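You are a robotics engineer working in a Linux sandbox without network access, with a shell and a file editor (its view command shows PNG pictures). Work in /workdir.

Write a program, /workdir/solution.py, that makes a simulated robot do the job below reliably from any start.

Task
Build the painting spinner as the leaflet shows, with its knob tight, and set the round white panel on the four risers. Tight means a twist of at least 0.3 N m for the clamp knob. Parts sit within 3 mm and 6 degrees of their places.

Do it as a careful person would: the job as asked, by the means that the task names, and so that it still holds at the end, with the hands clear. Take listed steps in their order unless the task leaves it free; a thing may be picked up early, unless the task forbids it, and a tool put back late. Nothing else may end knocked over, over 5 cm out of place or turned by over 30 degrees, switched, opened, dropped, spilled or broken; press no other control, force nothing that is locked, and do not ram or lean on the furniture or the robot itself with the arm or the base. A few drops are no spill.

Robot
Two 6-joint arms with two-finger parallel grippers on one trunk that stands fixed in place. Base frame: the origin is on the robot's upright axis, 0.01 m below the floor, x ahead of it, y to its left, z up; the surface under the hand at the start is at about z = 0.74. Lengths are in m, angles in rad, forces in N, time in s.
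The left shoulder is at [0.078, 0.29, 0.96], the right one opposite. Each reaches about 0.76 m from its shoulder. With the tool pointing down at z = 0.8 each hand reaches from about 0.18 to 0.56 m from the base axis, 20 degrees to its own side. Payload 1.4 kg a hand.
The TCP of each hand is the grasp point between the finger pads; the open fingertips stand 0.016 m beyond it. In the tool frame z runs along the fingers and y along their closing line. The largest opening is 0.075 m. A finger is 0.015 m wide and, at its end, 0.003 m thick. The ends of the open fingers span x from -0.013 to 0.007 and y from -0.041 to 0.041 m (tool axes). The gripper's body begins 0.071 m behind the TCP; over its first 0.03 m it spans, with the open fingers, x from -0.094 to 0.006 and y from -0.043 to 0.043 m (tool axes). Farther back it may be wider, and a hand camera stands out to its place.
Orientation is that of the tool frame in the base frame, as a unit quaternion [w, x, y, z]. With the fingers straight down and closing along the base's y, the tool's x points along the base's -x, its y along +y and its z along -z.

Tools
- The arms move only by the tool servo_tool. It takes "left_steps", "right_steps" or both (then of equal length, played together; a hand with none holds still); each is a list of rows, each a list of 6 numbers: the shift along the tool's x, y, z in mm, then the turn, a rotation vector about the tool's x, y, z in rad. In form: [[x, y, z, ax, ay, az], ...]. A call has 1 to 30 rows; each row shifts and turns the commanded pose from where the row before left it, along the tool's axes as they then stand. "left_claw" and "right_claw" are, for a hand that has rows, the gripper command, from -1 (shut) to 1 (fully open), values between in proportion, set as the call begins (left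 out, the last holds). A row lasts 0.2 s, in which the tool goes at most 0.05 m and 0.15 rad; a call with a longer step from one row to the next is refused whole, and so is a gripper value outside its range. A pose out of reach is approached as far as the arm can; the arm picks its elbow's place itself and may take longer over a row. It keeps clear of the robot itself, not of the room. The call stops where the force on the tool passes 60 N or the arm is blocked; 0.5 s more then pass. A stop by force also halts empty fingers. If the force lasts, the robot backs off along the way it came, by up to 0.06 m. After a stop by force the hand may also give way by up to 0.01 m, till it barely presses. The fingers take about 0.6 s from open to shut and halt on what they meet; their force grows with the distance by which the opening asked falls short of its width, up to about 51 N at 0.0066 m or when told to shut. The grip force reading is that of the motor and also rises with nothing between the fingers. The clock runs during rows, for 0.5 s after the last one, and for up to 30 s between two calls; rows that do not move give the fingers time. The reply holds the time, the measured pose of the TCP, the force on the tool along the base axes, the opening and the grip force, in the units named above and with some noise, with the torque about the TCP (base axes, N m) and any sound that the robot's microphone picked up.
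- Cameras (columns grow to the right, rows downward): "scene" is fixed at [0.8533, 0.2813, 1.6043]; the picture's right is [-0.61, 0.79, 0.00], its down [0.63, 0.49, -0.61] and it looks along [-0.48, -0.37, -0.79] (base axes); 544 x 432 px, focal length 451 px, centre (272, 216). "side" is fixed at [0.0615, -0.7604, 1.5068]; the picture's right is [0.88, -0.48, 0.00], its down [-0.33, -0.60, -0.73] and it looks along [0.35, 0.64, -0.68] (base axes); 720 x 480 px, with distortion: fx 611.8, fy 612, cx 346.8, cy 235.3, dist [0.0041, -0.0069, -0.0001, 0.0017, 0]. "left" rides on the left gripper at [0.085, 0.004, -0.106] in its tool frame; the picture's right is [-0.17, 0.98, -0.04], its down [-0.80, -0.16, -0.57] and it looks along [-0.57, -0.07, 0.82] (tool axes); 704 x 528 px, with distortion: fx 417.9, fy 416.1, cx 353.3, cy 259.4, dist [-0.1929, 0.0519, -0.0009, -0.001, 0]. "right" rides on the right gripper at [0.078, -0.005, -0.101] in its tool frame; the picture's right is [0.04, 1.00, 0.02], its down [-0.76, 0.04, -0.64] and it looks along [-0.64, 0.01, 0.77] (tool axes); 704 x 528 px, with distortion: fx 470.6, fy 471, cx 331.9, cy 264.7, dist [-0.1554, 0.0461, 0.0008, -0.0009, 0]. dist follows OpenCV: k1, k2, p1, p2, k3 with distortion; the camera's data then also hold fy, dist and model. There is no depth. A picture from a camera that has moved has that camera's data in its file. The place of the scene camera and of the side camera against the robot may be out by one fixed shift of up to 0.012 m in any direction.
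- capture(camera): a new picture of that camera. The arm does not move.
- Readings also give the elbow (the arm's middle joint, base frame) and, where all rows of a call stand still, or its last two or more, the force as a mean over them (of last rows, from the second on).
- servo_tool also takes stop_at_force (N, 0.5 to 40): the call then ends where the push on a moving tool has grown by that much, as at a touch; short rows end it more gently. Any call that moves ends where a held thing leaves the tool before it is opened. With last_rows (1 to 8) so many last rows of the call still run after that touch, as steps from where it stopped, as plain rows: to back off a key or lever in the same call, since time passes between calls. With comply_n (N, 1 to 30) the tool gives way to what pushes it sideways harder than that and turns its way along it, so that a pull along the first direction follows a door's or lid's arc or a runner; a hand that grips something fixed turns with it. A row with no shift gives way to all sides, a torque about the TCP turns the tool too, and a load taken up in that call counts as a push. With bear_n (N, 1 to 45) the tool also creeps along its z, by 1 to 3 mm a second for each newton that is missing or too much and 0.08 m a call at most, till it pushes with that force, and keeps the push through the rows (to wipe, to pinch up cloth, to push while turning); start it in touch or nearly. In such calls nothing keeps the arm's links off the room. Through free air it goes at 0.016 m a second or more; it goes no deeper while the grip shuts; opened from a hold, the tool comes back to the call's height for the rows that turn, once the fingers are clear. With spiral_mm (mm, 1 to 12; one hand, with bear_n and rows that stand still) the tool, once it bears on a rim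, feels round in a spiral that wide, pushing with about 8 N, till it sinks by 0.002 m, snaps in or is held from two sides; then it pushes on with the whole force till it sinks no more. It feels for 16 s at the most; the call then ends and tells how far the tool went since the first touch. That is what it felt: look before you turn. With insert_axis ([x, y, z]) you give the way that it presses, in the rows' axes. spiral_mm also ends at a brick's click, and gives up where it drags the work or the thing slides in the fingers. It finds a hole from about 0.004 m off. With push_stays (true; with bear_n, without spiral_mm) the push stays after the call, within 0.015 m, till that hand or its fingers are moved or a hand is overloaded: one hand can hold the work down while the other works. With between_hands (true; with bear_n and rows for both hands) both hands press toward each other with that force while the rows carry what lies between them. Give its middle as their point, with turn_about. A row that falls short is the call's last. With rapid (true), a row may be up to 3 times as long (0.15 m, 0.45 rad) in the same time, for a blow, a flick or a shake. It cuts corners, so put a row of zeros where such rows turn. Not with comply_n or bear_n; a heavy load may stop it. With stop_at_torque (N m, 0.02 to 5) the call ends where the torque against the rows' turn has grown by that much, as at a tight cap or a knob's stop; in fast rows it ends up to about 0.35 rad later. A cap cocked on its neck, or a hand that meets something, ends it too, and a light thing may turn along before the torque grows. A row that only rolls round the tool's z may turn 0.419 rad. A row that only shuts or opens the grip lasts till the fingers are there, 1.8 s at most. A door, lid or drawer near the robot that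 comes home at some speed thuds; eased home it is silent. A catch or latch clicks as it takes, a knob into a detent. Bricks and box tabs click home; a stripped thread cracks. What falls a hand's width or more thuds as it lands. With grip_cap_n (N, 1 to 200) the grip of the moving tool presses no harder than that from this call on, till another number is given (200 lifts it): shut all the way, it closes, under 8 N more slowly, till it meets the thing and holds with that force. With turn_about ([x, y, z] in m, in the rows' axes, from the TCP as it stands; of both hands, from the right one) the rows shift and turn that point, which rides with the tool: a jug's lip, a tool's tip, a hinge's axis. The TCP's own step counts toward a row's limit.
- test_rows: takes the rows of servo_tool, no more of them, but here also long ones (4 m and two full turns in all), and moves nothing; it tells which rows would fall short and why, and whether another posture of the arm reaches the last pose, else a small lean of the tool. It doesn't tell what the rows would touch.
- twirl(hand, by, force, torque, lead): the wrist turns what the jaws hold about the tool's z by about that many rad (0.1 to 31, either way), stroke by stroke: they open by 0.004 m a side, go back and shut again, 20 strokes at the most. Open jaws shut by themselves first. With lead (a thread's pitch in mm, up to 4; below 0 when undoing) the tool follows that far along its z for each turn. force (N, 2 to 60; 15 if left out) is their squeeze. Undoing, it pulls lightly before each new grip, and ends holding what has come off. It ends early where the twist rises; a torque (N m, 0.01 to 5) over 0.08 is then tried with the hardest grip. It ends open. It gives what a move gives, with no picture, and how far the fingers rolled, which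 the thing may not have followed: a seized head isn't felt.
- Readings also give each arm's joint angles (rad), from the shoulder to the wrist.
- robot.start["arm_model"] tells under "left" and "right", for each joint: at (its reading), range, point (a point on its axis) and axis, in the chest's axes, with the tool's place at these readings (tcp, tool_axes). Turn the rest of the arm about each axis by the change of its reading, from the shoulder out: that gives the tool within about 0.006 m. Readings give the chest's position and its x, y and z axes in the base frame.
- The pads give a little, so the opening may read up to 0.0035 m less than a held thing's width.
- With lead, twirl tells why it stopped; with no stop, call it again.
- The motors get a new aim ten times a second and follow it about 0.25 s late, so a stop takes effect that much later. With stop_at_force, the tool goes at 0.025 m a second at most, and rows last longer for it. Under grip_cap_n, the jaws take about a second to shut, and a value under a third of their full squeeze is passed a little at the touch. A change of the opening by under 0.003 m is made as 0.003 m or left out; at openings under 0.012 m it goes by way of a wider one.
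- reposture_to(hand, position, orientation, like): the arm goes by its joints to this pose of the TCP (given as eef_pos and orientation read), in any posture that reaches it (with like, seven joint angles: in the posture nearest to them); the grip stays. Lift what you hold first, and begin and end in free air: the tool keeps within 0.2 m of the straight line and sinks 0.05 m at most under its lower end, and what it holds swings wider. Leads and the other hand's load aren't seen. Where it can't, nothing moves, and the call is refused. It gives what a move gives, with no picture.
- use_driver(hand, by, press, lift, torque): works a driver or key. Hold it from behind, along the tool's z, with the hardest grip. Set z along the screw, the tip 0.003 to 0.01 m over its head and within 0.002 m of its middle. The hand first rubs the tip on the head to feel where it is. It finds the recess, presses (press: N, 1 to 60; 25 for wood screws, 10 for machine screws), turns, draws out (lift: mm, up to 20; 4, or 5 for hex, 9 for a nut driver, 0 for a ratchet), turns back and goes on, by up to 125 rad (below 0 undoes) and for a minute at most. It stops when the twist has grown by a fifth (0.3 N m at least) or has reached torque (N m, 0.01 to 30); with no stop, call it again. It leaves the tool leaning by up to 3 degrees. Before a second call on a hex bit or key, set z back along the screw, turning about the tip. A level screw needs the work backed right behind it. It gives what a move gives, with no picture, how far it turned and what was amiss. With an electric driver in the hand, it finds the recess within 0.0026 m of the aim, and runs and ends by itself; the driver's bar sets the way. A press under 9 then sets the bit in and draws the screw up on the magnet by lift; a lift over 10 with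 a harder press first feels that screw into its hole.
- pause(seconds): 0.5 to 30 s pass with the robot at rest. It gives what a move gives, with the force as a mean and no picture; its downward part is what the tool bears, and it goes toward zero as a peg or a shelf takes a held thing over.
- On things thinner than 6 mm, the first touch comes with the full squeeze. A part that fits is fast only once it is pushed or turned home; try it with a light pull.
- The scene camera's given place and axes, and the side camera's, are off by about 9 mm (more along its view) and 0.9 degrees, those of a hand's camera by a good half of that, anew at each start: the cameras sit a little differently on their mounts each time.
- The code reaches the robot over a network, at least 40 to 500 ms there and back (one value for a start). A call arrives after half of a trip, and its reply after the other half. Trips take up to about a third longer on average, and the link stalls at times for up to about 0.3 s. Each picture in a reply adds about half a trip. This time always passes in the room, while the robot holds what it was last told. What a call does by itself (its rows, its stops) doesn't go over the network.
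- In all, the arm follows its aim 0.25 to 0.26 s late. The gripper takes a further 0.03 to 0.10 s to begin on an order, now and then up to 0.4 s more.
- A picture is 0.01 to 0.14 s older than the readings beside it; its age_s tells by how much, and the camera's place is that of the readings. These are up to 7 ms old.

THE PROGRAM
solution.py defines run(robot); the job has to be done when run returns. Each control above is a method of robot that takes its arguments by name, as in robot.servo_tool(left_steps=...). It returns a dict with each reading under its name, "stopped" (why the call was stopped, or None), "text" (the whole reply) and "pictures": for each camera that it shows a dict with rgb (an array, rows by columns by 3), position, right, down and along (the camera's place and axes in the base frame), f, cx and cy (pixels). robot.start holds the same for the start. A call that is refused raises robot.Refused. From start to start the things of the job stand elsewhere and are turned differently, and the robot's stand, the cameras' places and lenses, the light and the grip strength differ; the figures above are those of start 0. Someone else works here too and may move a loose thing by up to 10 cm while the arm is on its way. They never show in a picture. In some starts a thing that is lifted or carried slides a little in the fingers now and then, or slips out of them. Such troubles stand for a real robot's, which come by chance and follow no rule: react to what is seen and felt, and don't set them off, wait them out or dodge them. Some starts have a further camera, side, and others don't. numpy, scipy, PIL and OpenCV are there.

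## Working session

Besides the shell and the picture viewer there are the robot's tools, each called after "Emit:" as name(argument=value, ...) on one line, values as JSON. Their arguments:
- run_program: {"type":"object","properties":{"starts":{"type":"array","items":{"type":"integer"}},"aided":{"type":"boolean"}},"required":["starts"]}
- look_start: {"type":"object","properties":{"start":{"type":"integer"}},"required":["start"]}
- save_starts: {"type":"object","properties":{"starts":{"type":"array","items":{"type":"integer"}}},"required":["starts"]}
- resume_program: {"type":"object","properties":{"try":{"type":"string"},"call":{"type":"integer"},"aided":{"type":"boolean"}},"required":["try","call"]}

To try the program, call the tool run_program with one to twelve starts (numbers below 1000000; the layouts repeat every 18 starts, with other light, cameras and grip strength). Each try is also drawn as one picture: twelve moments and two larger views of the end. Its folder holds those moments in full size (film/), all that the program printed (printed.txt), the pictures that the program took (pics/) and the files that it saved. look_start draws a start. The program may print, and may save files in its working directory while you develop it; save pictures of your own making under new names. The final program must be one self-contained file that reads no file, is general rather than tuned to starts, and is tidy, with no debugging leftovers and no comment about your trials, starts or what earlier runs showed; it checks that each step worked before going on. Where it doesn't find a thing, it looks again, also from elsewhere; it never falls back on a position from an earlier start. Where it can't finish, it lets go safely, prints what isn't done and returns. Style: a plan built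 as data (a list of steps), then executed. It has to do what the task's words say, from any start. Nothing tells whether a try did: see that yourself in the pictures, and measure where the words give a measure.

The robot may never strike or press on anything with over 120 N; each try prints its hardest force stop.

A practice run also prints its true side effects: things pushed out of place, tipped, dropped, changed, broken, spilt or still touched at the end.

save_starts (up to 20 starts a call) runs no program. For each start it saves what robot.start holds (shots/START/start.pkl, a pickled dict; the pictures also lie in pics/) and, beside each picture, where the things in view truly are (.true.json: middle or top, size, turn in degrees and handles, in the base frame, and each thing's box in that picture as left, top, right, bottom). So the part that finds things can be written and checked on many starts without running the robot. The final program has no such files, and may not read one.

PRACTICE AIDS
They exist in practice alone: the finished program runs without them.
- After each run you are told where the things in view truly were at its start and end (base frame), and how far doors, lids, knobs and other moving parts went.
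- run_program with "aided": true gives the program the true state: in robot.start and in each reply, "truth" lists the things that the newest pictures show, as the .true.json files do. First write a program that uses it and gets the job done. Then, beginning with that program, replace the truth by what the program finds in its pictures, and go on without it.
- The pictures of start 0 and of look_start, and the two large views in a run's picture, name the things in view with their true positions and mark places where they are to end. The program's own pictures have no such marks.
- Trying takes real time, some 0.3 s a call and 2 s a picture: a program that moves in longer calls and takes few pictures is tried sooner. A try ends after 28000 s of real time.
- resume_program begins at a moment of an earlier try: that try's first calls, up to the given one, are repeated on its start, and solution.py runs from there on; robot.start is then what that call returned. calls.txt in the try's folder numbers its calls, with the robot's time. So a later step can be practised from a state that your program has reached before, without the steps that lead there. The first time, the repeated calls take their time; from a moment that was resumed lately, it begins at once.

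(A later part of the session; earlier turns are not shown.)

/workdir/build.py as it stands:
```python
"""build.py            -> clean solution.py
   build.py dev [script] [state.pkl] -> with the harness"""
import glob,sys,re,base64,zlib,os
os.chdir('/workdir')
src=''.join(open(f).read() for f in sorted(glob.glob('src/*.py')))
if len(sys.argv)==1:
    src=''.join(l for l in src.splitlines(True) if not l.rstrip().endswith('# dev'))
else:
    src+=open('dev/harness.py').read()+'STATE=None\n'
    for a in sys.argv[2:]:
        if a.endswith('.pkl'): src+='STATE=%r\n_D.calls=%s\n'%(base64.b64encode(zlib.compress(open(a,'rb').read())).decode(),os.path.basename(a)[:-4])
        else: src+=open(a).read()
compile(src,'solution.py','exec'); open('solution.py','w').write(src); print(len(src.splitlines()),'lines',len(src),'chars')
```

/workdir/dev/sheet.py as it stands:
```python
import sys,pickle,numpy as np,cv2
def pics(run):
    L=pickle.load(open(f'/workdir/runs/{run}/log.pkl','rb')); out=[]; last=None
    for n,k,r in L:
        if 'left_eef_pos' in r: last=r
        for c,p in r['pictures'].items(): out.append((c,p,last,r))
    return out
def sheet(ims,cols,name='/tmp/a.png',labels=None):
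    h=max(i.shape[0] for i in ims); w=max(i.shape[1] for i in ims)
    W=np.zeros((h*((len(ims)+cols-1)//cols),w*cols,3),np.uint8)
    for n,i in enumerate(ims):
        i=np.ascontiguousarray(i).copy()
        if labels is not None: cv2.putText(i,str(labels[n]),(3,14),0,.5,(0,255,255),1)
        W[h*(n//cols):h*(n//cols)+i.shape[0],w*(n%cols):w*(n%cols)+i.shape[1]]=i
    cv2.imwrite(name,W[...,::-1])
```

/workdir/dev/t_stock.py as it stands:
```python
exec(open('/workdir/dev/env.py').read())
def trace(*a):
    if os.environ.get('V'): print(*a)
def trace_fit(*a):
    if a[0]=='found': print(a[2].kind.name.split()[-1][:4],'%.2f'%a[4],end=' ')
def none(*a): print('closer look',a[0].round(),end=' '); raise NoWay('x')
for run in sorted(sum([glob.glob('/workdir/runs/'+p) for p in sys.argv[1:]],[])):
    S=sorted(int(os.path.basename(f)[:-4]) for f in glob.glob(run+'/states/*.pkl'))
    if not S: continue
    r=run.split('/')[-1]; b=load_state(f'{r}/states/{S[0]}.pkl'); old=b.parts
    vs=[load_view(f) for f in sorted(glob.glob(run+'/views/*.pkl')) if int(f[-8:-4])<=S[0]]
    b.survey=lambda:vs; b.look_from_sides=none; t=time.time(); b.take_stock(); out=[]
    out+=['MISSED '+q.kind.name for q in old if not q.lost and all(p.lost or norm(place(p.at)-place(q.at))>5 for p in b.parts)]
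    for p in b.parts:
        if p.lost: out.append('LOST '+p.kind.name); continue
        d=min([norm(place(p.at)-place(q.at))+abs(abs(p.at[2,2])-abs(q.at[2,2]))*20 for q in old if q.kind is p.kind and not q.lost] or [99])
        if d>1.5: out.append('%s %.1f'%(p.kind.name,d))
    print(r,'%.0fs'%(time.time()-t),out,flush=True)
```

```bash
cd /workdir; mkdir -p hist/032 && cp src/*.py hist/032/; cd dev; cat fake.py | head -60; (OMP_NUM_THREADS=1 timeout 500 python fake.py 0 1 > /tmp/f1.txt 2>&1 &) ; OMP_NUM_THREADS=1 timeout 500 python t_stock.py '032_start14[45]' 2>&1 | tail -30; cat /tmp/f1.txt | tail -30
```

```text
"""planning-only run with perfect perception"""
exec(open('/workdir/dev/env.py').read())
import traceback as _tb
exec(compile(open('/workdir/src/90_run.py').read(),'90_run','exec'))
LOG=[]; V=os.environ.get('V')
def trace(*a):
    if V: print(*a)
    if a[0]=='take': LOG.append('%s:%s%.1f/%.0f/%.0f'%(a[1].split()[-1][:4],a[2][0],a[3],a[5],a[6]))
    if a[0]=='spin': LOG.append('spin%.0f'%a[1])
    if a[0]=='brace': LOG.append('br%d'%a[1])
    if a[0]=='take panel': LOG.append('pan%.1f'%a[1])
    if a[0]=='TROUBLE': LOG.append('\n  !! %s %s\n'%(a[2],a[3][-3:]))
def trace_fit(*a): pass
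def true_of(*a): return ''
def checkpoint(*a): pass
class R:
    class Refused(Exception): pass
def send(s,aims,**o):
    if s.slack(s.joints(aims)).min()<-.0: raise Trouble('OUT OF REACH %s %s %s'%(s.side,(s.joints(aims)/DEG).round().tolist(),[(f.name,f.lineno) for f in _tb.extract_stack()][-7:-3]))
    s.aim=s.read=aims[-1]; s.force=np.zeros(3); s.moment=np.array([0,0,s.b.knob_turned/20*(s.b.knob_twist<.55 and not o)])
    for k,v in o.items(): s.opening=max((v+1)*37.5,5)
Arm.send=send; Arm.holds=lambda s,w=None:True
Builder.look=lambda s,a,at_load=False:None
Builder.sight_spinner=lambda *a:None; Builder.sight_load=lambda *a:True; Builder.sits=lambda *a:True; Builder.look_from_sides=(lambda *a:[]) if os.environ.get("Q") else Builder.look_from_sides
def confirm(s,p,v,g,r=0): p.at,p.lost=g,False; return True
def search(s,p): p.at,p.lost=p.settled(p.at,s.board[2,3]),False
Builder.confirm=confirm; Builder.search=search
_sa=Hands.set_aside
def sa(s,plan): _sa(s,plan); LOG.append('ASIDE(%.0f>%.0f)'%(tilt(plan.goal)/DEG,tilt(plan.part.at)/DEG))
Hands.set_aside=sa
_dr=Hands.drag
def dr(s,plan): LOG.append('DRAG%s'%(place(plan.goal)-place(plan.part.at))[:2].round()); _dr(s,plan); plan.part.at=plan.goal
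Hands.drag=dr
def scan(v,sh,poses,*a): return poses
def fit(v,sh,at,*a): return Fit(at,.7,500,3,None)
def best_fit(v,sh,g,*a): return fit(v,sh,g[0])
NAMES=dict(foot=FOOT,riser=RISER,washer=WASHER,panel=PANEL,knob=KNOB,shield=SHIELD,bearing=BEARING,arm=ARM,hub=HUB,collar=COLLAR)
def state(s):
    if os.path.exists(f'/workdir/runs/S/{s}.pkl'): b=load_state(f'S/{s}.pkl')
    else:
        b=load_state('S/%d.pkl'%SURVEYS[s%10]); T=truth(s); r=np.array([t['centre'] for t in T['riser']])*1e3; sc=norm(r[-1]-r[0])/165
        Rz=pose(turn=Z*heading(r[-1]-r[0])); b.put_board(pose(r.mean(0)-sc*(Rz[:3,:3]@RACK_HOLES.mean(0)+25.5*Z))@Rz,sc); b.parts=[]
        for n,k in NAMES.items():
            for t in T.get(n,[0]):
                p=Part(k,sc); p.lost=False; b.parts.append(p)
                if k is FOOT: p.at=raised(b.board,p.height/2); continue
                c=np.array(t['centre'])*1e3; ti=t['tilt']; p.at=pose(c,Z*t['yaw']*DEG)@rolls(X,ti)
                if 3<ti<70:
                    l=carry(inverse(b.board),c[None])[0]/sc; d=np.array([-X,-Y,X,Y])[np.abs(np.r_[l[:2]-BOARD_LOW[:2],l[:2]-BOARD_HIGH[:2]]).argmin()]
                    p.at=pose(c,np.cross(Z,Rz[:3,:3]@d)*ti*DEG)
                elif k is HUB and ti>70: p.at=pose(c,Z*(t['yaw']+180)*DEG)@rolls(X,ti)
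                elif ti==90 and s%18==14: p.at[:3,:3]=load_state('S/14.pkl').all_of(k)[0].at[:3,:3]
    b.robot=R
    for a in b.arms: a.b=b; a.aim=a.read=a.forward(b.parked(a)); a.opening=75
    return b
def go(b,steps):
    for st in steps:
        if not carry_out(b,*st): LOG.append('FAILED '+st[0]); return False
    return True
ATTEMPTS=2
pane 1.00 knob 1.00 shie 1.00 bear 1.00 arm 1.00 arm 1.00 hub 1.00 coll 1.00 032_start144 26s ['spinner arm 56.5']
pane 1.00 knob 1.00 shie 1.00 bear 1.00 arm 1.00 arm 1.00 hub 1.00 coll 1.00 032_start145 44s ['spinner arm 50.1']
0 coll:r1.4/24/24 bear:l2.6/40/40 shie:l2.5/40/40 hub:l3.4/40/40 arm:r0.5/0/0 arm:r0.6/8/8 wash:r2.4/24/24 knob:l7.7/18/40 ASIDE(8>0) br23 knob:r0.1/0/0 br23 rise:r0.4/8/8 rise:r0.8/8/8 spin-30 rise:r0.4/8/8 spin-90 rise:r1.4/24/24 pan0.9 49s
```

```bash
cd /workdir/dev; cat t_stock.py; cat env.py; cat /tmp/f1.txt
```

```text
exec(open('/workdir/dev/env.py').read())
def trace(*a):
    if os.environ.get('V'): print(*a)
def trace_fit(*a):
    if a[0]=='found': print(a[2].kind.name.split()[-1][:4],'%.2f'%a[4],end=' ')
def none(*a): print('closer look',a[0].round(),end=' '); raise NoWay('x')
for run in sorted(sum([glob.glob('/workdir/runs/'+p) for p in sys.argv[1:]],[])):
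    S=sorted(int(os.path.basename(f)[:-4]) for f in glob.glob(run+'/states/*.pkl'))
    if not S: continue
    r=run.split('/')[-1]; b=load_state(f'{r}/states/{S[0]}.pkl'); old=b.parts
    vs=[load_view(f) for f in sorted(glob.glob(run+'/views/*.pkl')) if int(f[-8:-4])<=S[0]]
    b.survey=lambda:vs; b.look_from_sides=none; t=time.time(); b.take_stock(); out=[]
    out+=['MISSED '+q.kind.name for q in old if not q.lost and all(p.lost or norm(place(p.at)-place(q.at))>5 for p in b.parts)]
    for p in b.parts:
        if p.lost: out.append('LOST '+p.kind.name); continue
        d=min([norm(place(p.at)-place(q.at))+abs(abs(p.at[2,2])-abs(q.at[2,2]))*20 for q in old if q.kind is p.kind and not q.lost] or [99])
        if d>1.5: out.append('%s %.1f'%(p.kind.name,d))
    print(r,'%.0fs'%(time.time()-t),out,flush=True)
import glob,pickle,os,sys,time
sys.path.insert(0,'/workdir/dev')
for _f in sorted(glob.glob('/workdir/src/[1-8]*.py')): exec(compile(open(_f).read(),_f,'exec'))
from truths import truth,STARTS
from sheet import sheet
np.set_printoptions(precision=2,suppress=True,linewidth=200)
def start(s): return pickle.load(open(f'/workdir/shots/{s}/start.pkl','rb'))
def toolpose(r,h):
    w,x,y,z=r[h+'_orientation']; return pose(np.array(r[h+'_eef_pos'])*1e3,Rotation.from_quat([x,y,z,w]).as_rotvec())
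def show(v,items,z=1,mask=False):
    im=v.image*(.6+.4*v.clear[...,None]/255) +(1-v.clear[...,None]/255)*[0,0,50] if mask else v.image
    im=cv2.resize(im.clip(0,255).astype(np.uint8),None,fx=z,fy=z,interpolation=cv2.INTER_CUBIC)
    for it in items:
        for u in v.outline(it[0],it[1])[1]: cv2.circle(im,tuple(np.round(((u+.5)*z-.5)*16).astype(int)),11,it[2] if len(it)>2 else (0,255,0),-1,cv2.LINE_AA,4)
    return im
def zoom(v,items,p,mm=50,size=240):
    z=float(np.clip(size/(2*mm*v.focal[0]/norm(place(v.at)-p)),.5,6)); u=v.project(np.array(p)[None])[0]
    return cv2.getRectSubPix(show(v,items,z),(size,size),tuple(np.clip(u,0,[v.image.shape[1]-1,v.image.shape[0]-1])*z))[::-1,::-1]
def trace(*a): print(*a)
def trace_view(b,v,f,g): print(v.arm.side[0],'sc %.2f n%d'%(f.score,f.count),'chg %.1f %.2f'%(norm(g[:3]),norm(g[3:])/DEG),'trim %.1f %.2f'%(norm(v.arm.trim[:3]),norm(v.arm.trim[3:])/DEG),'s%.4f'%b.scale,place(b.board).round(1))
def load_state(path):
    import io
    u=pickle.Unpickler(open(glob.glob('/workdir/runs/'+path)[0],'rb')); u.persistent_load=lambda k:None if k in('robot','none') else globals()[k]
    b=u.load(); b.__dict__.setdefault('surveyed',True); b.put_board(b.board,b.scale)
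    for p in b.parts: p.shape=Part(p.kind,b.scale).shape; p.__dict__.setdefault('home',p.at if p.kind in(WASHER,RISER) and not p.fitted else None)
    for a in b.arms: a.body=body_shape(50).finished(); a.hands={}
    return b
def load_view(path):
    d=pickle.load(open(glob.glob(path if path[0]=='/' else '/workdir/runs/'+path)[0],'rb'))
    v=View(dict(d['pic'],rgb=cv2.imdecode(d['png'],1))); v.at=d['at']; v.clear=(cv2.imdecode(d['clear'],0)>0).astype(np.uint8)*255; v.d=d
    return v
def why(b,a,p,tool,op=None):
    poses=np.concatenate([raised(tool,[3,8]),backed(raised(tool,3),[20,APPROACH])]); h=a.hand(op or min(75,p.width+SPREAD)); read=a.reading(poses)
    wrist=carry(poses@inverse(read),a.bones(a.joints(read))[:,-3:])
    for n,s,at in [('board',b.board_shape,b.board),('room',b.room_shape,b.board)]+[(q.kind.name,q.shape,q.at) for q in b.parts if q is not p and q.at is not None]:
        g=h.apart(poses,s,at); w=s.distance(carry(inverse(at),wrist)).min(1)-42
        if min(g.min(),w.min())<8: print('  ',n,g,w)
    print('   trunk',h.apart(read,b.TRUNK,np.eye(4)))
SURVEYS=[1,3,6,8,9,12,13,14,16,25]
def survey_of(s,run='013',redo=False):
    d=f'/workdir/runs/{run}_start{s}'; b=load_state(f'{run}_start{s}/states/42.pkl'); vs=[load_view(f) for f in sorted(glob.glob(d+'/views/*.pkl'))]
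    T=pickle.load(open(d+'/truth.pkl','rb'))
    if redo:
        b.sightings=[]; b.surveyed=False; b.put_board(pose(place(b.board)+[10,5,5]),.96)
        for a in b.arms: a.errors=a.errors*0
        for v in vs*2:
            v.arm=b.arms[v.d['side']=='left']; v.read=v.d['read']; b.sightings=[x for x in b.sightings if x[1] is not v.read]; v.at=v.arm.truly(v.read)@v.arm.lens; b.register(v)
    r=np.array(sorted(t['centre'] for t in T if 'riser' in t['name']))*1e3; f=[t for t in T if 'foot' in t['name']][0]
    W=b.board@inverse(pose([f['centre'][0]*1e3,f['centre'][1]*1e3,f['foot_top_z'][0]*1e3],Z*heading(r[-1]-r[0])))
    for t in T: t['p']=carry(W,np.array([t['centre']])*1e3)[0]
    return b,vs,T,norm(r[-1]-r[0])/165
def servo(run):
    out=[]
    with open(f'/workdir/runs/{run}/servo.pkl','rb') as f:
        while True:
            try: out.append(pickle.load(f))
            except EOFError: return out
def why(b,a,p,grip,at=None):
    at=p.at if at is None else at; tool=at@grip
    poses=np.concatenate([raised(tool,[3,13,28]),backed(raised(tool,3),[20,APPROACH])]); h=a.hand(min(75,p.width(grip)+9)); read=a.reading(poses)
    wrist=carry(poses@inverse(read),a.bones(a.joints(read))[:,-3:]); out=[]
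    for n,s,w in [('board',b.board_shape,b.board),('room',b.room_shape,b.board)]+[(q.kind.name,q.shape,q.at) for q in b.parts if q is not p and q.at is not None]:
        g=h.apart(poses,s,w); ww=s.distance(carry(inverse(w),wrist)).min(1)-42; bb=a.body.apart(poses,s,w)
        if g.min()<2.5: out.append('%s hand%s'%(n,g.round()))
        if ww.min()<2.5: out.append('%s wrist%.0f'%(n,ww.min()))
        if bb.min()<4: out.append('%s body%.0f'%(n,bb.min()))
    t=h.apart(read,b.TRUNK,np.eye(4)).min()
    if t<3: out.append('trunk %.0f'%t)
    o=a.body.distance(carry(inverse(grip),p.shape.skin)).min()
    if o<4: out.append('own %.0f'%o)
    return '; '.join(out)
def explain(b,p,n=8):
    G,D=p.grips()
    for a in b.arms:
        s=b.strain(a,p.at@G,25); c=D[:,None]+s+4*np.abs((p.at@G)[...,2,1]); print(a.side,'reachable',np.isfinite(c).sum())
        for k in np.argsort(c,axis=None)[:n]:
            i=np.unravel_index(k,c.shape)
            if np.isfinite(c[i]): t=p.at@G[i]; print('  ',[int(x) for x in i],'c %.1f lean %.0f rel %.0f roll %.0f'%(c[i],180-tilt(t)/DEG,180-tilt(G[i])/DEG,np.arcsin(t[2,1])/DEG),'sq %.1f'%b.squeeze(a,p,p.at,G[i])[0],why(b,a,p,G[i]))
def top(b,size=520,extra=()):
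    im=np.full((int(size*.62),size,3),255,np.uint8); k=size/1350
    P=lambda p:np.c_[(700-p[:,1])*k,(850-p[:,0])*k].round().astype(np.int32)
    items=[(b.board_shape,b.board,(160,160,160)),(b.room_shape,b.board,(200,200,100)),(b.TRUNK,np.eye(4),(0,0,0))]+[(p.shape,p.at,(200,0,0) if 5<tilt(p.at)/DEG<175 else (0,0,200)) for p in b.parts]+[(*e,(0,160,0)) for e in extra]
    for s,at,c in items:
        for so in s.solids: cv2.polylines(im,[cv2.convexHull(P(carry(at,so)))],True,c,1,cv2.LINE_AA)
    for p in b.parts: cv2.putText(im,p.kind.name.split()[-1][0],tuple(P(place(p.at)[None])[0]+[6,-4]),0,.4,(0,0,0))
    for a in b.arms: cv2.circle(im,tuple(P(a.root[None])[0]),3,(0,0,0),-1); cv2.circle(im,tuple(P(a.root[None])[0]),int(600*k),(220,220,220),1)
    return im
def true_of(*a): return ''
0 coll:r1.4/24/24 bear:l2.6/40/40 shie:l2.5/40/40 hub:l3.4/40/40 arm:r0.5/0/0 arm:r0.6/8/8 wash:r2.4/24/24 knob:l7.7/18/40 ASIDE(8>0) br23 knob:r0.1/0/0 br23 rise:r0.4/8/8 rise:r0.8/8/8 spin-30 rise:r0.4/8/8 spin-90 rise:r1.4/24/24 pan0.9 49s
1 coll:l0.8/16/16 bear:r0.4/16/16 shie:l4.4/22/40 hub:l1.0/24/24 arm:r0.6/0/0 arm:r0.8/8/8 wash:r2.5/24/24 knob:l3.0/32/32 ASIDE(0>0) br22 knob:r0.0/0/0 br22 rise:r0.0/0/0 rise:r0.6/8/8 rise:r1.6/16/16 spin-30 rise:r0.3/8/8 pan3.0 54s
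```

```bash
cd /workdir; python build.py dev; df -h /workdir | tail -1; du -sh runs
```

```text
2633 lines 135505 chars
/dev/vda        252G  7.7G   74G  10% /
6.0G	runs
```

Emit:
run_program(starts=[160,161,162,163,164,165,166,167,168,170,171,172], aided=true)

```text
start 160: the program ran to its end; ended at 648 s after 401 calls; force stops 0; side effects: none; picture: runs/033_start160/film.png
truly, at the start (base frame, m): spacer collar middle [0.566, 0.071, 0.744], turned -163.0 degrees; ball bearing middle [0.389, 0.068, 0.742], turned 109.0 degrees; drip shield middle [0.357, -0.106, 0.741], turned -93.0 degrees; spinner hub middle [0.552, -0.095, 0.765], turned 15.0 degrees; wide washer middle [0.49, 0.037, 0.751], turned 101.0 degrees; spinner arm middle [0.61, 0.204, 0.728], turned -5.0 degrees; spinner arm middle [0.5, -0.038, 0.743], turned -180.0 degrees; panel riser middle [0.385, -0.357, 0.764], turned 45.0 degrees; panel riser middle [0.437, -0.361, 0.764], turned 104.0 degrees; panel riser middle [0.489, -0.365, 0.764], turned -166.0 degrees; panel riser middle [0.54, -0.369, 0.764], turned -154.0 degrees; round painting panel middle [0.488, -0.538, 0.794], turned -92.0 degrees; clamp knob middle [0.431, -0.1, 0.744], turned 67.0 degrees; spinner foot middle [0.508, -0.229, 0.778], turned -94.0 degrees; spinner work board middle [0.498, -0.229, 0.755], turned -94.0 degrees
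truly, at the end (base frame, m): spacer collar middle [0.508, -0.229, 0.766], turned 171.0 degrees; ball bearing middle [0.508, -0.229, 0.779], turned 121.0 degrees; drip shield middle [0.508, -0.229, 0.79], turned -169.0 degrees; spinner hub middle [0.508, -0.229, 0.824], turned 3.0 degrees; wide washer middle [0.508, -0.23, 0.845], turned 109.0 degrees; spinner arm middle [0.508, -0.229, 0.837], turned 93.0 degrees; spinner arm middle [0.508, -0.229, 0.837], turned -177.0 degrees; panel riser middle [0.385, -0.357, 0.764], turned 45.0 degrees; panel riser middle [0.437, -0.361, 0.764], turned 104.0 degrees; panel riser middle [0.489, -0.365, 0.764], turned -166.0 degrees; panel riser middle [0.54, -0.369, 0.764], turned -154.0 degrees; round painting panel middle [0.488, -0.538, 0.794], turned -92.0 degrees; clamp knob middle [0.396, -0.009, 0.744], turned 77.0 degrees; spinner work board middle [0.498, -0.229, 0.755], turned -94.0 degrees; spinner foot middle [0.508, -0.229, 0.778], turned -94.0 degrees
Could not yet screw the clamp knob tight: the left arm stopped short: out of reach
Could not yet screw the clamp knob tight: the left arm stopped short: out of reach
Could not yet screw the clamp knob tight: the left arm stopped short: out of reach
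Could not yet screw the clamp knob tight: the left arm stopped short: out of reach
Could not yet screw the clamp knob tight: the left arm stopped short: out of reach
Could not yet screw the clamp knob tight: the left arm stopped short: out of reach
Could not yet screw the clamp knob tight: the left arm stopped short: out of reach
Could not yet screw the clamp knob tight: the left arm stopped short: out of reach
Could not yet screw the clamp knob tight: the left arm stopped short: out of reach
Not done: screw the clamp knob tight; set riser 1 in its arm's middle hole; set riser 2 in its arm's middle hole; set riser 3 in its arm's middle hole; set riser 4 in its arm's middle hole; see that all four risers stand; lay the panel on the risers

start 161: the program ran to its end; ended at 1764 s after 904 calls; force stops 0; side effects: none; picture: runs/033_start161/film.png
truly, at the start (base frame, m): spacer collar middle [0.576, 0.122, 0.756], turned 119.0 degrees; ball bearing middle [0.36, 0.182, 0.754], turned 142.0 degrees; drip shield middle [0.461, 0.226, 0.753], turned -146.0 degrees; spinner hub middle [0.573, 0.047, 0.779], turned -93.0 degrees; wide washer middle [0.418, 0.082, 0.763], turned -90.0 degrees; spinner arm middle [0.441, -0.075, 0.755], turned 162.0 degrees; spinner arm middle [0.44, 0.004, 0.755], turned 174.0 degrees; panel riser middle [0.292, -0.331, 0.777], turned -30.0 degrees; panel riser middle [0.347, -0.337, 0.777], turned 80.0 degrees; panel riser middle [0.401, -0.343, 0.777], turned 46.0 degrees; panel riser middle [0.456, -0.349, 0.777], turned -156.0 degrees; round painting panel middle [0.39, -0.501, 0.809], turned 152.0 degrees; clamp knob middle [0.486, 0.088, 0.756], turned -176.0 degrees; spinner foot middle [0.427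, -0.2, 0.792], turned -96.0 degrees; spinner work board middle [0.417, -0.199, 0.767], turned -96.0 degrees; spinner leaflet middle [0.718, -0.232, 0.867], turned -91.0 degrees
truly, at the end (base frame, m): spacer collar middle [0.427, -0.2, 0.78], turned 93.0 degrees; ball bearing middle [0.428, -0.2, 0.794], turned 29.0 degrees; drip shield middle [0.428, -0.201, 0.805], turned -150.0 degrees; spinner hub middle [0.427, -0.201, 0.841], turned -64.0 degrees; spinner arm middle [0.427, -0.201, 0.854], turned 117.0 degrees; spinner arm middle [0.427, -0.201, 0.854], turned -154.0 degrees; panel riser middle [0.475, -0.295, 0.876], turned 176.0 degrees; panel riser middle [0.522, -0.154, 0.876], turned 88.0 degrees; panel riser middle [0.379, -0.107, 0.876], turned 161.0 degrees; panel riser middle [0.333, -0.248, 0.876], turned -115.0 degrees; round painting panel middle [0.427, -0.2, 0.893], turned -163.0 degrees; spinner work board middle [0.417, -0.199, 0.767], turned -96.0 degrees; spinner foot middle [0.427, -0.2, 0.792], turned -96.0 degrees
Could not yet lay the other arm across it, notch down: the spinner arm doesn't sit in its place
Could not yet lay the other arm across it, notch down: the spinner arm doesn't sit in its place
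The spinner is built.

start 162: the program ran to its end; ended at 1523 s after 705 calls; force stops 0; side effects: none; picture: runs/033_start162/film.png
truly, at the start (base frame, m): spacer collar middle [0.31, 0.21, 0.762], turned -139.0 degrees; ball bearing middle [0.575, 0.118, 0.761], turned -116.0 degrees; drip shield middle [0.402, 0.273, 0.745], turned -113.0 degrees; spinner hub middle [0.524, 0.235, 0.784], turned -151.0 degrees; wide washer middle [0.403, 0.102, 0.77], turned -97.0 degrees; spinner arm middle [0.454, -0.03, 0.762], turned -170.0 degrees; spinner arm middle [0.44, 0.025, 0.762], turned -170.0 degrees; panel riser middle [0.363, -0.305, 0.783], turned -17.0 degrees; panel riser middle [0.415, -0.3, 0.783], turned 21.0 degrees; panel riser middle [0.467, -0.295, 0.783], turned 154.0 degrees; panel riser middle [0.519, -0.291, 0.783], turned -67.0 degrees; round painting panel middle [0.501, -0.424, 0.813], turned -15.0 degrees; clamp knob middle [0.262, 0.065, 0.756], turned 141.0 degrees; spinner foot middle [0.464, -0.158, 0.796], turned -85.0 degrees; spinner work board middle [0.455, -0.159, 0.773], turned -85.0 degrees
truly, at the end (base frame, m): spacer collar middle [0.464, -0.158, 0.785], turned 149.0 degrees; ball bearing middle [0.464, -0.158, 0.798], turned 168.0 degrees; drip shield middle [0.465, -0.158, 0.809], turned -87.0 degrees; spinner hub middle [0.465, -0.158, 0.843], turned -159.0 degrees; wide washer middle [0.465, -0.158, 0.864], turned -63.0 degrees; spinner arm middle [0.465, -0.158, 0.856], turned -68.0 degrees; spinner arm middle [0.465, -0.158, 0.856], turned -158.0 degrees; panel riser middle [0.502, -0.251, 0.876], turned -85.0 degrees; panel riser middle [0.372, -0.197, 0.876], turned -107.0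 degrees; panel riser middle [0.428, -0.065, 0.876], turned -122.0 degrees; panel riser middle [0.557, -0.12, 0.876], turned -76.0 degrees; round painting panel middle [0.466, -0.159, 0.893], turned 10.0 degrees; clamp knob middle [0.465, -0.158, 0.873], turned -76.0 degrees; spinner work board middle [0.455, -0.159, 0.773], turned -85.0 degrees; spinner foot middle [0.464, -0.158, 0.796], turned -85.0 degrees
The spinner is built.

start 163: the program ran to its end; ended at 1361 s after 685 calls; force stops 0; side effects: none; picture: runs/033_start163/film.png
truly, at the start (base frame, m): spacer collar middle [0.539, 0.316, 0.746], turned 87.0 degrees; ball bearing middle [0.317, 0.153, 0.744], turned 172.0 degrees; drip shield middle [0.559, 0.177, 0.74], turned 90.0 degrees; spinner hub middle [0.436, 0.311, 0.767], turned 13.0 degrees; wide washer middle [0.365, 0.175, 0.753], turned 89.0 degrees; spinner arm middle [0.404, 0.044, 0.745], turned 174.0 degrees; spinner arm middle [0.407, 0.094, 0.745], turned 180.0 degrees; panel riser middle [0.294, -0.223, 0.766], turned 52.0 degrees; panel riser middle [0.345, -0.222, 0.766], turned 19.0 degrees; panel riser middle [0.397, -0.222, 0.766], turned -8.0 degrees; panel riser middle [0.448, -0.221, 0.766], turned -28.0 degrees; round painting panel middle [0.405, -0.394, 0.795], turned -130.0 degrees; clamp knob middle [0.531, -0.016, 0.746], turned -22.0 degrees; spinner foot middle [0.405, -0.086, 0.779], turned -89.0 degrees; spinner work board middle [0.395, -0.086, 0.756], turned -89.0 degrees
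truly, at the end (base frame, m): spacer collar middle [0.405, -0.087, 0.768], turned 41.0 degrees; ball bearing middle [0.405, -0.086, 0.781], turned 88.0 degrees; drip shield middle [0.405, -0.087, 0.791], turned 49.0 degrees; spinner hub middle [0.404, -0.087, 0.825], turned -46.0 degrees; wide washer middle [0.404, -0.086, 0.846], turned -6.0 degrees; spinner arm middle [0.404, -0.087, 0.838], turned -135.0 degrees; spinner arm middle [0.404, -0.087, 0.838], turned 134.0 degrees; panel riser middle [0.333, -0.157, 0.858], turned -172.0 degrees; panel riser middle [0.472, -0.158, 0.858], turned -177.0 degrees; panel riser middle [0.474, -0.017, 0.858], turned 122.0 degrees; panel riser middle [0.335, -0.015, 0.858], turned 4.0 degrees; round painting panel middle [0.403, -0.085, 0.874], turned -102.0 degrees; clamp knob middle [0.404, -0.087, 0.855], turned 117.0 degrees; spinner work board middle [0.395, -0.086, 0.756], turned -89.0 degrees; spinner foot middle [0.405, -0.086, 0.779], turned -90.0 degrees
Could not yet put the drip shield on the bearing: the left arm stopped short: stopped in row 5 (left hand): the held thing left the tool; the commanded pose is now the measured one
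The spinner is built.

start 164: the program ran to its end; ended at 1473 s after 845 calls; force stops 0; side effects: none; picture: runs/033_start164/film.png
truly, at the start (base frame, m): spacer collar middle [0.655, 0.125, 0.762], turned 162.0 degrees; ball bearing middle [0.346, 0.183, 0.76], turned -62.0 degrees; drip shield middle [0.62, 0.257, 0.759], turned 168.0 degrees; spinner hub middle [0.495, 0.262, 0.784], turned -108.0 degrees; wide washer middle [0.477, 0.134, 0.769], turned 72.0 degrees; spinner arm middle [0.523, -0.001, 0.761], turned -165.0 degrees; spinner arm middle [0.521, 0.077, 0.761], turned -176.0 degrees; panel riser middle [0.413, -0.283, 0.783], turned 58.0 degrees; panel riser middle [0.467, -0.281, 0.783], turned -175.0 degrees; panel riser middle [0.521, -0.28, 0.783], turned 61.0 degrees; panel riser middle [0.574, -0.278, 0.783], turned -140.0 degrees; round painting panel middle [0.52, -0.451, 0.813], turned -126.0 degrees; clamp knob middle [0.334, -0.125, 0.746], turned 71.0 degrees; spinner foot middle [0.526, -0.138, 0.797], turned -88.0 degrees; spinner work board middle [0.516, -0.138, 0.773], turned -88.0 degrees
truly, at the end (base frame, m): spacer collar middle [0.526, -0.138, 0.785], turned 166.0 degrees; ball bearing middle [0.526, -0.138, 0.799], turned -148.0 degrees; drip shield middle [0.526, -0.138, 0.809], turned -116.0 degrees; spinner hub middle [0.526, -0.138, 0.844], turned -64.0 degrees; wide washer middle [0.526, -0.138, 0.866], turned -75.0 degrees; spinner arm middle [0.526, -0.138, 0.858], turned 117.0 degrees; spinner arm middle [0.526, -0.138, 0.858], turned 27.0 degrees; panel riser middle [0.48, -0.046, 0.879], turned 164.0 degrees; panel riser middle [0.434, -0.185, 0.879], turned 108.0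 degrees; panel riser middle [0.574, -0.231, 0.879], turned 31.0 degrees; panel riser middle [0.618, -0.09, 0.879], turned 98.0 degrees; round painting panel middle [0.528, -0.138, 0.896], turned -89.0 degrees; clamp knob middle [0.526, -0.138, 0.876], turned 2.0 degrees; spinner work board middle [0.516, -0.138, 0.773], turned -88.0 degrees; spinner foot middle [0.526, -0.138, 0.797], turned -88.0 degrees
Could not yet put the drip shield on the bearing: the fingers missed the drip shield
Could not yet lay the panel on the risers: the panel seems to have moved
The spinner is built.

start 165: the program ran to its end; ended at 1292 s after 712 calls; force stops 0; side effects: none; picture: runs/033_start165/film.png
truly, at the start (base frame, m): spacer collar middle [0.203, 0.268, 0.739], turned -157.0 degrees; ball bearing middle [0.232, 0.018, 0.752], turned -166.0 degrees; drip shield middle [0.556, 0.297, 0.746], turned 141.0 degrees; spinner hub middle [0.501, 0.225, 0.776], turned -131.0 degrees; wide washer middle [0.352, 0.23, 0.761], turned -89.0 degrees; spinner arm middle [0.382, 0.117, 0.753], turned -178.0 degrees; spinner arm middle [0.381, 0.158, 0.753], turned -180.0 degrees; panel riser middle [0.278, -0.177, 0.775], turned -54.0 degrees; panel riser middle [0.331, -0.177, 0.775], turned -81.0 degrees; panel riser middle [0.383, -0.176, 0.775], turned -95.0 degrees; panel riser middle [0.436, -0.176, 0.775], turned 41.0 degrees; round painting panel middle [0.402, -0.345, 0.805], turned 72.0 degrees; clamp knob middle [0.411, 0.232, 0.755], turned 47.0 degrees; spinner foot middle [0.392, -0.038, 0.789], turned -90.0 degrees; spinner work board middle [0.382, -0.038, 0.765], turned -90.0 degrees; spinner leaflet middle [0.683, -0.027, 0.869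], turned -86.0 degrees
truly, at the end (base frame, m): spacer collar middle [0.392, -0.038, 0.777], turned 19.0 degrees; ball bearing middle [0.392, -0.038, 0.79], turned -36.0 degrees; drip shield middle [0.392, -0.038, 0.801], turned 105.0 degrees; spinner hub middle [0.392, -0.038, 0.835], turned -137.0 degrees; wide washer middle [0.392, -0.038, 0.857], turned 149.0 degrees; spinner arm middle [0.392, -0.038, 0.849], turned 133.0 degrees; spinner arm middle [0.392, -0.038, 0.849], turned 44.0 degrees; panel riser middle [0.32, -0.108, 0.869], turned -85.0 degrees; panel riser middle [0.465, 0.032, 0.869], turned 147.0 degrees; panel riser middle [0.461, -0.111, 0.869], turned 26.0 degrees; panel riser middle [0.322, 0.036, 0.869], turned -4.0 degrees; round painting panel middle [0.391, -0.037, 0.886], turned 92.0 degrees; clamp knob middle [0.392, -0.038, 0.866], turned -79.0 degrees; spinner work board middle [0.383, -0.038, 0.765], turned -90.0 degrees; spinner foot middle [0.392, -0.038, 0.789], turned -90.0 degrees
Could not yet lay the panel on the risers: the panel seems to have moved
The spinner is built.

start 166: the program ran to its end; ended at 1708 s after 910 calls; force stops 0; side effects: none; picture: runs/033_start166/film.png
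truly, at the start (base frame, m): spacer collar middle [0.616, 0.225, 0.744], turned -126.0 degrees; ball bearing middle [0.546, 0.163, 0.742], turned 19.0 degrees; drip shield middle [0.508, 0.282, 0.741], turned 157.0 degrees; spinner hub middle [0.584, 0.303, 0.766], turned 95.0 degrees; wide washer middle [0.49, 0.188, 0.751], turned 93.0 degrees; spinner arm middle [0.524, 0.045, 0.743], turned 175.0 degrees; spinner arm middle [0.507, 0.112, 0.743], turned -172.0 degrees; panel riser middle [0.406, -0.224, 0.765], turned 45.0 degrees; panel riser middle [0.46, -0.224, 0.765], turned 54.0 degrees; panel riser middle [0.513, -0.225, 0.765], turned -102.0 degrees; panel riser middle [0.567, -0.226, 0.765], turned 2.0 degrees; round painting panel middle [0.543, -0.363, 0.795], turned -65.0 degrees; clamp knob middle [0.705, 0.191, 0.728], turned -146.0 degrees
truly, at the end (base frame, m): spacer collar middle [0.525, -0.083, 0.767], turned 142.0 degrees; ball bearing middle [0.525, -0.083, 0.781], turned 45.0 degrees; drip shield middle [0.525, -0.083, 0.791], turned 102.0 degrees; spinner hub middle [0.525, -0.083, 0.826], turned -138.0 degrees; wide washer middle [0.525, -0.083, 0.848], turned 96.0 degrees; spinner arm middle [0.525, -0.083, 0.84], turned -138.0 degrees; spinner arm middle [0.525, -0.083, 0.84], turned 133.0 degrees; panel riser middle [0.447, -0.151, 0.861], turned 17.0 degrees; panel riser middle [0.595, -0.159, 0.861], turned 68.0 degrees; panel riser middle [0.454, -0.007, 0.861], turned -74.0 degrees; panel riser middle [0.602, -0.015, 0.861], turned 29.0 degrees; round painting panel middle [0.523, -0.083, 0.878], turned -33.0 degrees; clamp knob middle [0.525, -0.083, 0.858], turned 37.0 degrees; spinner work board middle [0.515, -0.084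, 0.755], turned -91.0 degrees; spinner foot middle [0.525, -0.083, 0.779], turned -91.0 degrees
Could not yet put the hub on the spindle: the hub is not where it was
Could not yet lay the other arm across it, notch down: the right arm stopped short: out of reach
Could not yet set riser 3 in its arm's middle hole: the spinner is not as expected
The spinner is built.

start 167: the program ran to its end; ended at 1582 s after 864 calls; force stops 0; side effects: none; picture: runs/033_start167/film.png
truly, at the start (base frame, m): spacer collar middle [0.431, 0.258, 0.75], turned -60.0 degrees; ball bearing middle [0.38, 0.211, 0.749], turned 68.0 degrees; drip shield middle [0.544, 0.27, 0.748], turned -97.0 degrees; spinner hub middle [0.494, 0.374, 0.757], turned 86.0 degrees; wide washer middle [0.479, 0.209, 0.757], turned 104.0 degrees; spinner arm middle [0.498, 0.065, 0.75], turned -174.0 degrees; spinner arm middle [0.496, 0.138, 0.75], turned -164.0 degrees; panel riser middle [0.45, -0.193, 0.77], turned -160.0 degrees; panel riser middle [0.5, -0.187, 0.77], turned 103.0 degrees; panel riser middle [0.551, -0.181, 0.77], turned 129.0 degrees; panel riser middle [0.602, -0.175, 0.77], turned -155.0 degrees; round painting panel middle [0.581, -0.343, 0.8], turned 48.0 degrees; clamp knob middle [0.345, 0.314, 0.751], turned 49.0 degrees
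truly, at the end (base frame, m): spacer collar middle [0.546, -0.051, 0.773], turned -31.0 degrees; ball bearing middle [0.546, -0.051, 0.786], turned 89.0 degrees; drip shield middle [0.546, -0.051, 0.796], turned 69.0 degrees; spinner hub middle [0.546, -0.051, 0.829], turned -62.0 degrees; wide washer middle [0.546, -0.051, 0.85], turned -68.0 degrees; spinner arm middle [0.546, -0.051, 0.842], turned 119.0 degrees; spinner arm middle [0.546, -0.051, 0.842], turned 29.0 degrees; panel riser middle [0.498, 0.035, 0.862], turned -2.0 degrees; panel riser middle [0.46, -0.099, 0.862], turned 8.0 degrees; panel riser middle [0.594, -0.137, 0.862], turned 136.0 degrees; panel riser middle [0.632, -0.003, 0.862], turned 95.0 degrees; round painting panel middle [0.547, -0.051, 0.879], turned 86.0 degrees; clamp knob middle [0.546, -0.051, 0.859], turned 53.0 degrees; spinner work board middle [0.536, -0.047, 0.761], turned -83.0 degrees; spinner foot middle [0.546, -0.051, 0.784], turned -84.0 degrees
Could not yet put the hub on the spindle: the hub is not where it was
The spinner is built.

start 168: the program ran to its end; ended at 1371 s after 725 calls; force stops 0; side effects: none; picture: runs/033_start168/film.png
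truly, at the start (base frame, m): spacer collar middle [0.569, 0.182, 0.749], turned 20.0 degrees; ball bearing middle [0.635, 0.103, 0.743], turned -57.0 degrees; drip shield middle [0.436, 0.243, 0.746], turned -17.0 degrees; spinner hub middle [0.577, 0.236, 0.77], turned 156.0 degrees; wide washer middle [0.443, 0.109, 0.756], turned -116.0 degrees; spinner arm middle [0.45, -0.04, 0.748], turned -179.0 degrees; spinner arm middle [0.479, 0.026, 0.748], turned -7.0 degrees; panel riser middle [0.335, -0.277, 0.769], turned 143.0 degrees; panel riser middle [0.386, -0.282, 0.769], turned -147.0 degrees; panel riser middle [0.437, -0.286, 0.769], turned -39.0 degrees; panel riser middle [0.488, -0.29, 0.769], turned -157.0 degrees; round painting panel middle [0.417, -0.446, 0.798], turned -71.0 degrees; clamp knob middle [0.305, -0.157, 0.749], turned -161.0 degrees; spinner foot middle [0.457, -0.152, 0.782], turned -95.0 degrees; spinner work board middle [0.448, -0.152, 0.76], turned -95.0 degrees
truly, at the end (base frame, m): spacer collar middle [0.457, -0.152, 0.771], turned -79.0 degrees; ball bearing middle [0.457, -0.151, 0.784], turned -40.0 degrees; drip shield middle [0.457, -0.152, 0.794], turned -127.0 degrees; spinner hub middle [0.457, -0.152, 0.828], turned -147.0 degrees; wide washer middle [0.457, -0.152, 0.848], turned -93.0 degrees; spinner arm middle [0.457, -0.152, 0.841], turned -56.0 degrees; spinner arm middle [0.457, -0.152, 0.841], turned 33.0 degrees; panel riser middle [0.402, -0.071, 0.861], turned -2.0 degrees; panel riser middle [0.513, -0.233, 0.861], turned 8.0 degrees; panel riser middle [0.374, -0.206, 0.861], turned 102.0 degrees; panel riser middle [0.54, -0.098, 0.861], turned 134.0 degrees; round painting panel middle [0.456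, -0.152, 0.877], turned -46.0 degrees; clamp knob middle [0.457, -0.152, 0.858], turned 133.0 degrees; spinner work board middle [0.448, -0.152, 0.76], turned -95.0 degrees; spinner foot middle [0.457, -0.152, 0.782], turned -95.0 degrees
Could not yet put the hub on the spindle: the hub is not where it was
Could not yet screw the clamp knob tight: the right hand met something
The spinner is built.

start 170: the program ran to its end; ended at 1929 s after 911 calls; force stops 0; side effects: none; picture: runs/033_start170/film.png
truly, at the start (base frame, m): spacer collar middle [0.327, -0.049, 0.747], turned 141.0 degrees; ball bearing middle [0.641, 0.129, 0.754], turned 103.0 degrees; drip shield middle [0.484, 0.183, 0.753], turned -170.0 degrees; spinner hub middle [0.545, 0.359, 0.757], turned -12.0 degrees; wide washer middle [0.465, 0.133, 0.763], turned 95.0 degrees; spinner arm middle [0.502, -0.021, 0.755], turned -171.0 degrees; spinner arm middle [0.485, 0.07, 0.755], turned 169.0 degrees; panel riser middle [0.401, -0.262, 0.775], turned 142.0 degrees; panel riser middle [0.451, -0.26, 0.775], turned -20.0 degrees; panel riser middle [0.502, -0.259, 0.775], turned 89.0 degrees; panel riser middle [0.553, -0.258, 0.775], turned 26.0 degrees; round painting panel middle [0.514, -0.423, 0.805], turned -100.0 degrees; clamp knob middle [0.476, 0.293, 0.741], turned -155.0 degrees; spinner foot middle [0.508, -0.125, 0.789], turned -89.0 degrees; spinner work board middle [0.499, -0.125, 0.766], turned -89.0 degrees
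truly, at the end (base frame, m): spacer collar middle [0.51, -0.126, 0.778], turned -137.0 degrees; ball bearing middle [0.511, -0.126, 0.791], turned 21.0 degrees; drip shield middle [0.511, -0.126, 0.801], turned 140.0 degrees; spinner hub middle [0.511, -0.126, 0.834], turned 36.0 degrees; wide washer middle [0.511, -0.127, 0.855], turned 18.0 degrees; spinner arm middle [0.511, -0.126, 0.847], turned -145.0 degrees; spinner arm middle [0.511, -0.127, 0.847], turned 127.0 degrees; panel riser middle [0.569, -0.205, 0.867], turned 65.0 degrees; panel riser middle [0.453, -0.048, 0.867], turned 151.0 degrees; panel riser middle [0.431, -0.183, 0.867], turned -109.0 degrees; panel riser middle [0.531, -0.034, 0.76], turned -98.0 degrees; round painting panel middle [0.514, -0.423, 0.805], turned -100.0 degrees; clamp knob middle [0.511, -0.126, 0.864], turned 117.0 degrees; spinner work board middle [0.499, -0.125, 0.766], turned -89.0 degrees; spinner foot middle [0.511, -0.126, 0.789], turned -89.0 degrees
Could not yet screw the clamp knob tight: the clamp knob is not where it was
Could not yet set riser 2 in its arm's middle hole: the riser doesn't sit in its place
Could not yet set riser 4 in its arm's middle hole: there is no way to bring the riser to its place
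Could not yet set riser 4 in its arm's middle hole: there is no way to bring the riser to its place
Could not yet set riser 4 in its arm's middle hole: there is no way to bring the riser to its place
Could not yet set riser 4 in its arm's middle hole: there is no way to bring the riser to its place
Could not yet set riser 4 in its arm's middle hole: there is no way to bring the riser to its place
Could not yet set riser 4 in its arm's middle hole: there is no way to bring the riser to its place
Could not yet set riser 4 in its arm's middle hole: there is no way to bring the riser to its place
Could not yet set riser 4 in its arm's middle hole: there is no way to bring the riser to its place
Could not yet set riser 4 in its arm's middle hole: there is no way to bring the riser to its place
Not done: set riser 4 in its arm's middle hole; see that all four risers stand; lay the panel on the risers

start 171: the program ran to its end; ended at 1565 s after 826 calls; force stops 0; side effects: none; picture: runs/033_start171/film.png
truly, at the start (base frame, m): spacer collar middle [0.672, 0.187, 0.747], turned -89.0 degrees; ball bearing middle [0.39, 0.114, 0.755], turned -4.0 degrees; drip shield middle [0.408, 0.252, 0.754], turned -153.0 degrees; spinner hub middle [0.593, 0.164, 0.78], turned -24.0 degrees; wide washer middle [0.448, 0.111, 0.765], turned 83.0 degrees; spinner arm middle [0.439, -0.067, 0.756], turned -154.0 degrees; spinner arm middle [0.496, 0.047, 0.756], turned -163.0 degrees; panel riser middle [0.394, -0.315, 0.778], turned -94.0 degrees; panel riser middle [0.449, -0.312, 0.778], turned -121.0 degrees; panel riser middle [0.503, -0.308, 0.778], turned -73.0 degrees; panel riser middle [0.558, -0.305, 0.778], turned -133.0 degrees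; round painting panel middle [0.536, -0.454, 0.81], turned -43.0 degrees; clamp knob middle [0.331, 0.082, 0.758], turned -149.0 degrees; spinner work board middle [0.495, -0.165, 0.769], turned -87.0 degrees; spinner foot middle [0.505, -0.165, 0.793], turned -87.0 degrees
truly, at the end (base frame, m): spacer collar middle [0.505, -0.166, 0.781], turned -53.0 degrees; ball bearing middle [0.505, -0.165, 0.795], turned -29.0 degrees; drip shield middle [0.505, -0.166, 0.806], turned 75.0 degrees; spinner hub middle [0.506, -0.165, 0.841], turned -67.0 degrees; wide washer middle [0.505, -0.165, 0.863], turned 118.0 degrees; spinner arm middle [0.506, -0.165, 0.855], turned -67.0 degrees; spinner arm middle [0.505, -0.165, 0.855], turned -156.0 degrees; panel riser middle [0.409, -0.208, 0.876], turned -5.0 degrees; panel riser middle [0.464, -0.069, 0.876], turned 59.0 degrees; panel riser middle [0.601, -0.123, 0.876], turned -59.0 degrees; panel riser middle [0.546, -0.262, 0.876], turned 136.0 degrees; round painting panel middle [0.505, -0.165, 0.894], turned -13.0 degrees; clamp knob middle [0.506, -0.165, 0.873], turned 149.0 degrees; spinner work board middle [0.495, -0.165, 0.769], turned -87.0 degrees; spinner foot middle [0.505, -0.165, 0.793], turned -87.0 degrees
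Could not yet put the spacer collar on the spindle: the fingers missed the spacer collar
Could not yet put the drip shield on the bearing: the drip shield is not where it was
Could not yet lay an arm in the hub, notch up: the spinner arm is not where it was
The spinner is built.

start 172: the program ran to its end; ended at 1578 s after 800 calls; force stops 0; side effects: none; picture: runs/033_start172/film.png
truly, at the start (base frame, m): spacer collar middle [0.511, 0.194, 0.755], turned -106.0 degrees; ball bearing middle [0.29, 0.184, 0.753], turned 63.0 degrees; drip shield middle [0.377, 0.372, 0.747], turned -144.0 degrees; spinner hub middle [0.348, 0.256, 0.777], turned 48.0 degrees; wide washer middle [0.424, 0.217, 0.762], turned -110.0 degrees; spinner arm middle [0.445, 0.088, 0.754], turned 178.0 degrees; spinner arm middle [0.464, 0.149, 0.754], turned 174.0 degrees; panel riser middle [0.356, -0.2, 0.776], turned -140.0 degrees; panel riser middle [0.409, -0.199, 0.776], turned 90.0 degrees; panel riser middle [0.463, -0.198, 0.776], turned -153.0 degrees; panel riser middle [0.517, -0.196, 0.776], turned -92.0 degrees; round painting panel middle [0.494, -0.345, 0.806], turned 31.0 degrees; clamp knob middle [0.584, 0.33, 0.755], turned -176.0 degrees; spinner foot middle [0.469, -0.056, 0.79], turned -89.0 degrees; spinner work board middle [0.46, -0.056, 0.766], turned -89.0 degrees
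truly, at the end (base frame, m): spacer collar middle [0.469, -0.056, 0.778], turned -72.0 degrees; ball bearing middle [0.47, -0.057, 0.792], turned -15.0 degrees; drip shield middle [0.47, -0.057, 0.802], turned 67.0 degrees; spinner hub middle [0.47, -0.057, 0.837], turned 32.0 degrees; wide washer middle [0.47, -0.057, 0.859], turned -40.0 degrees; spinner arm middle [0.47, -0.057, 0.851], turned -147.0 degrees; spinner arm middle [0.47, -0.057, 0.851], turned 123.0 degrees; panel riser middle [0.384, -0.114, 0.872], turned 58.0 degrees; panel riser middle [0.526, -0.146, 0.873], turned 109.0 degrees; panel riser middle [0.414, 0.031, 0.872], turned 149.0 degrees; panel riser middle [0.556, 0.0, 0.872], turned -108.0 degrees; round painting panel middle [0.467, -0.055, 0.889], turned 69.0 degrees; clamp knob middle [0.47, -0.057, 0.869], turned 89.0 degrees; spinner work board middle [0.46, -0.056, 0.766], turned -89.0 degrees; spinner foot middle [0.47, -0.057, 0.79], turned -89.0 degrees
Could not yet lay the other arm across it, notch down: the left arm stopped short: out of reach
The spinner is built.
```

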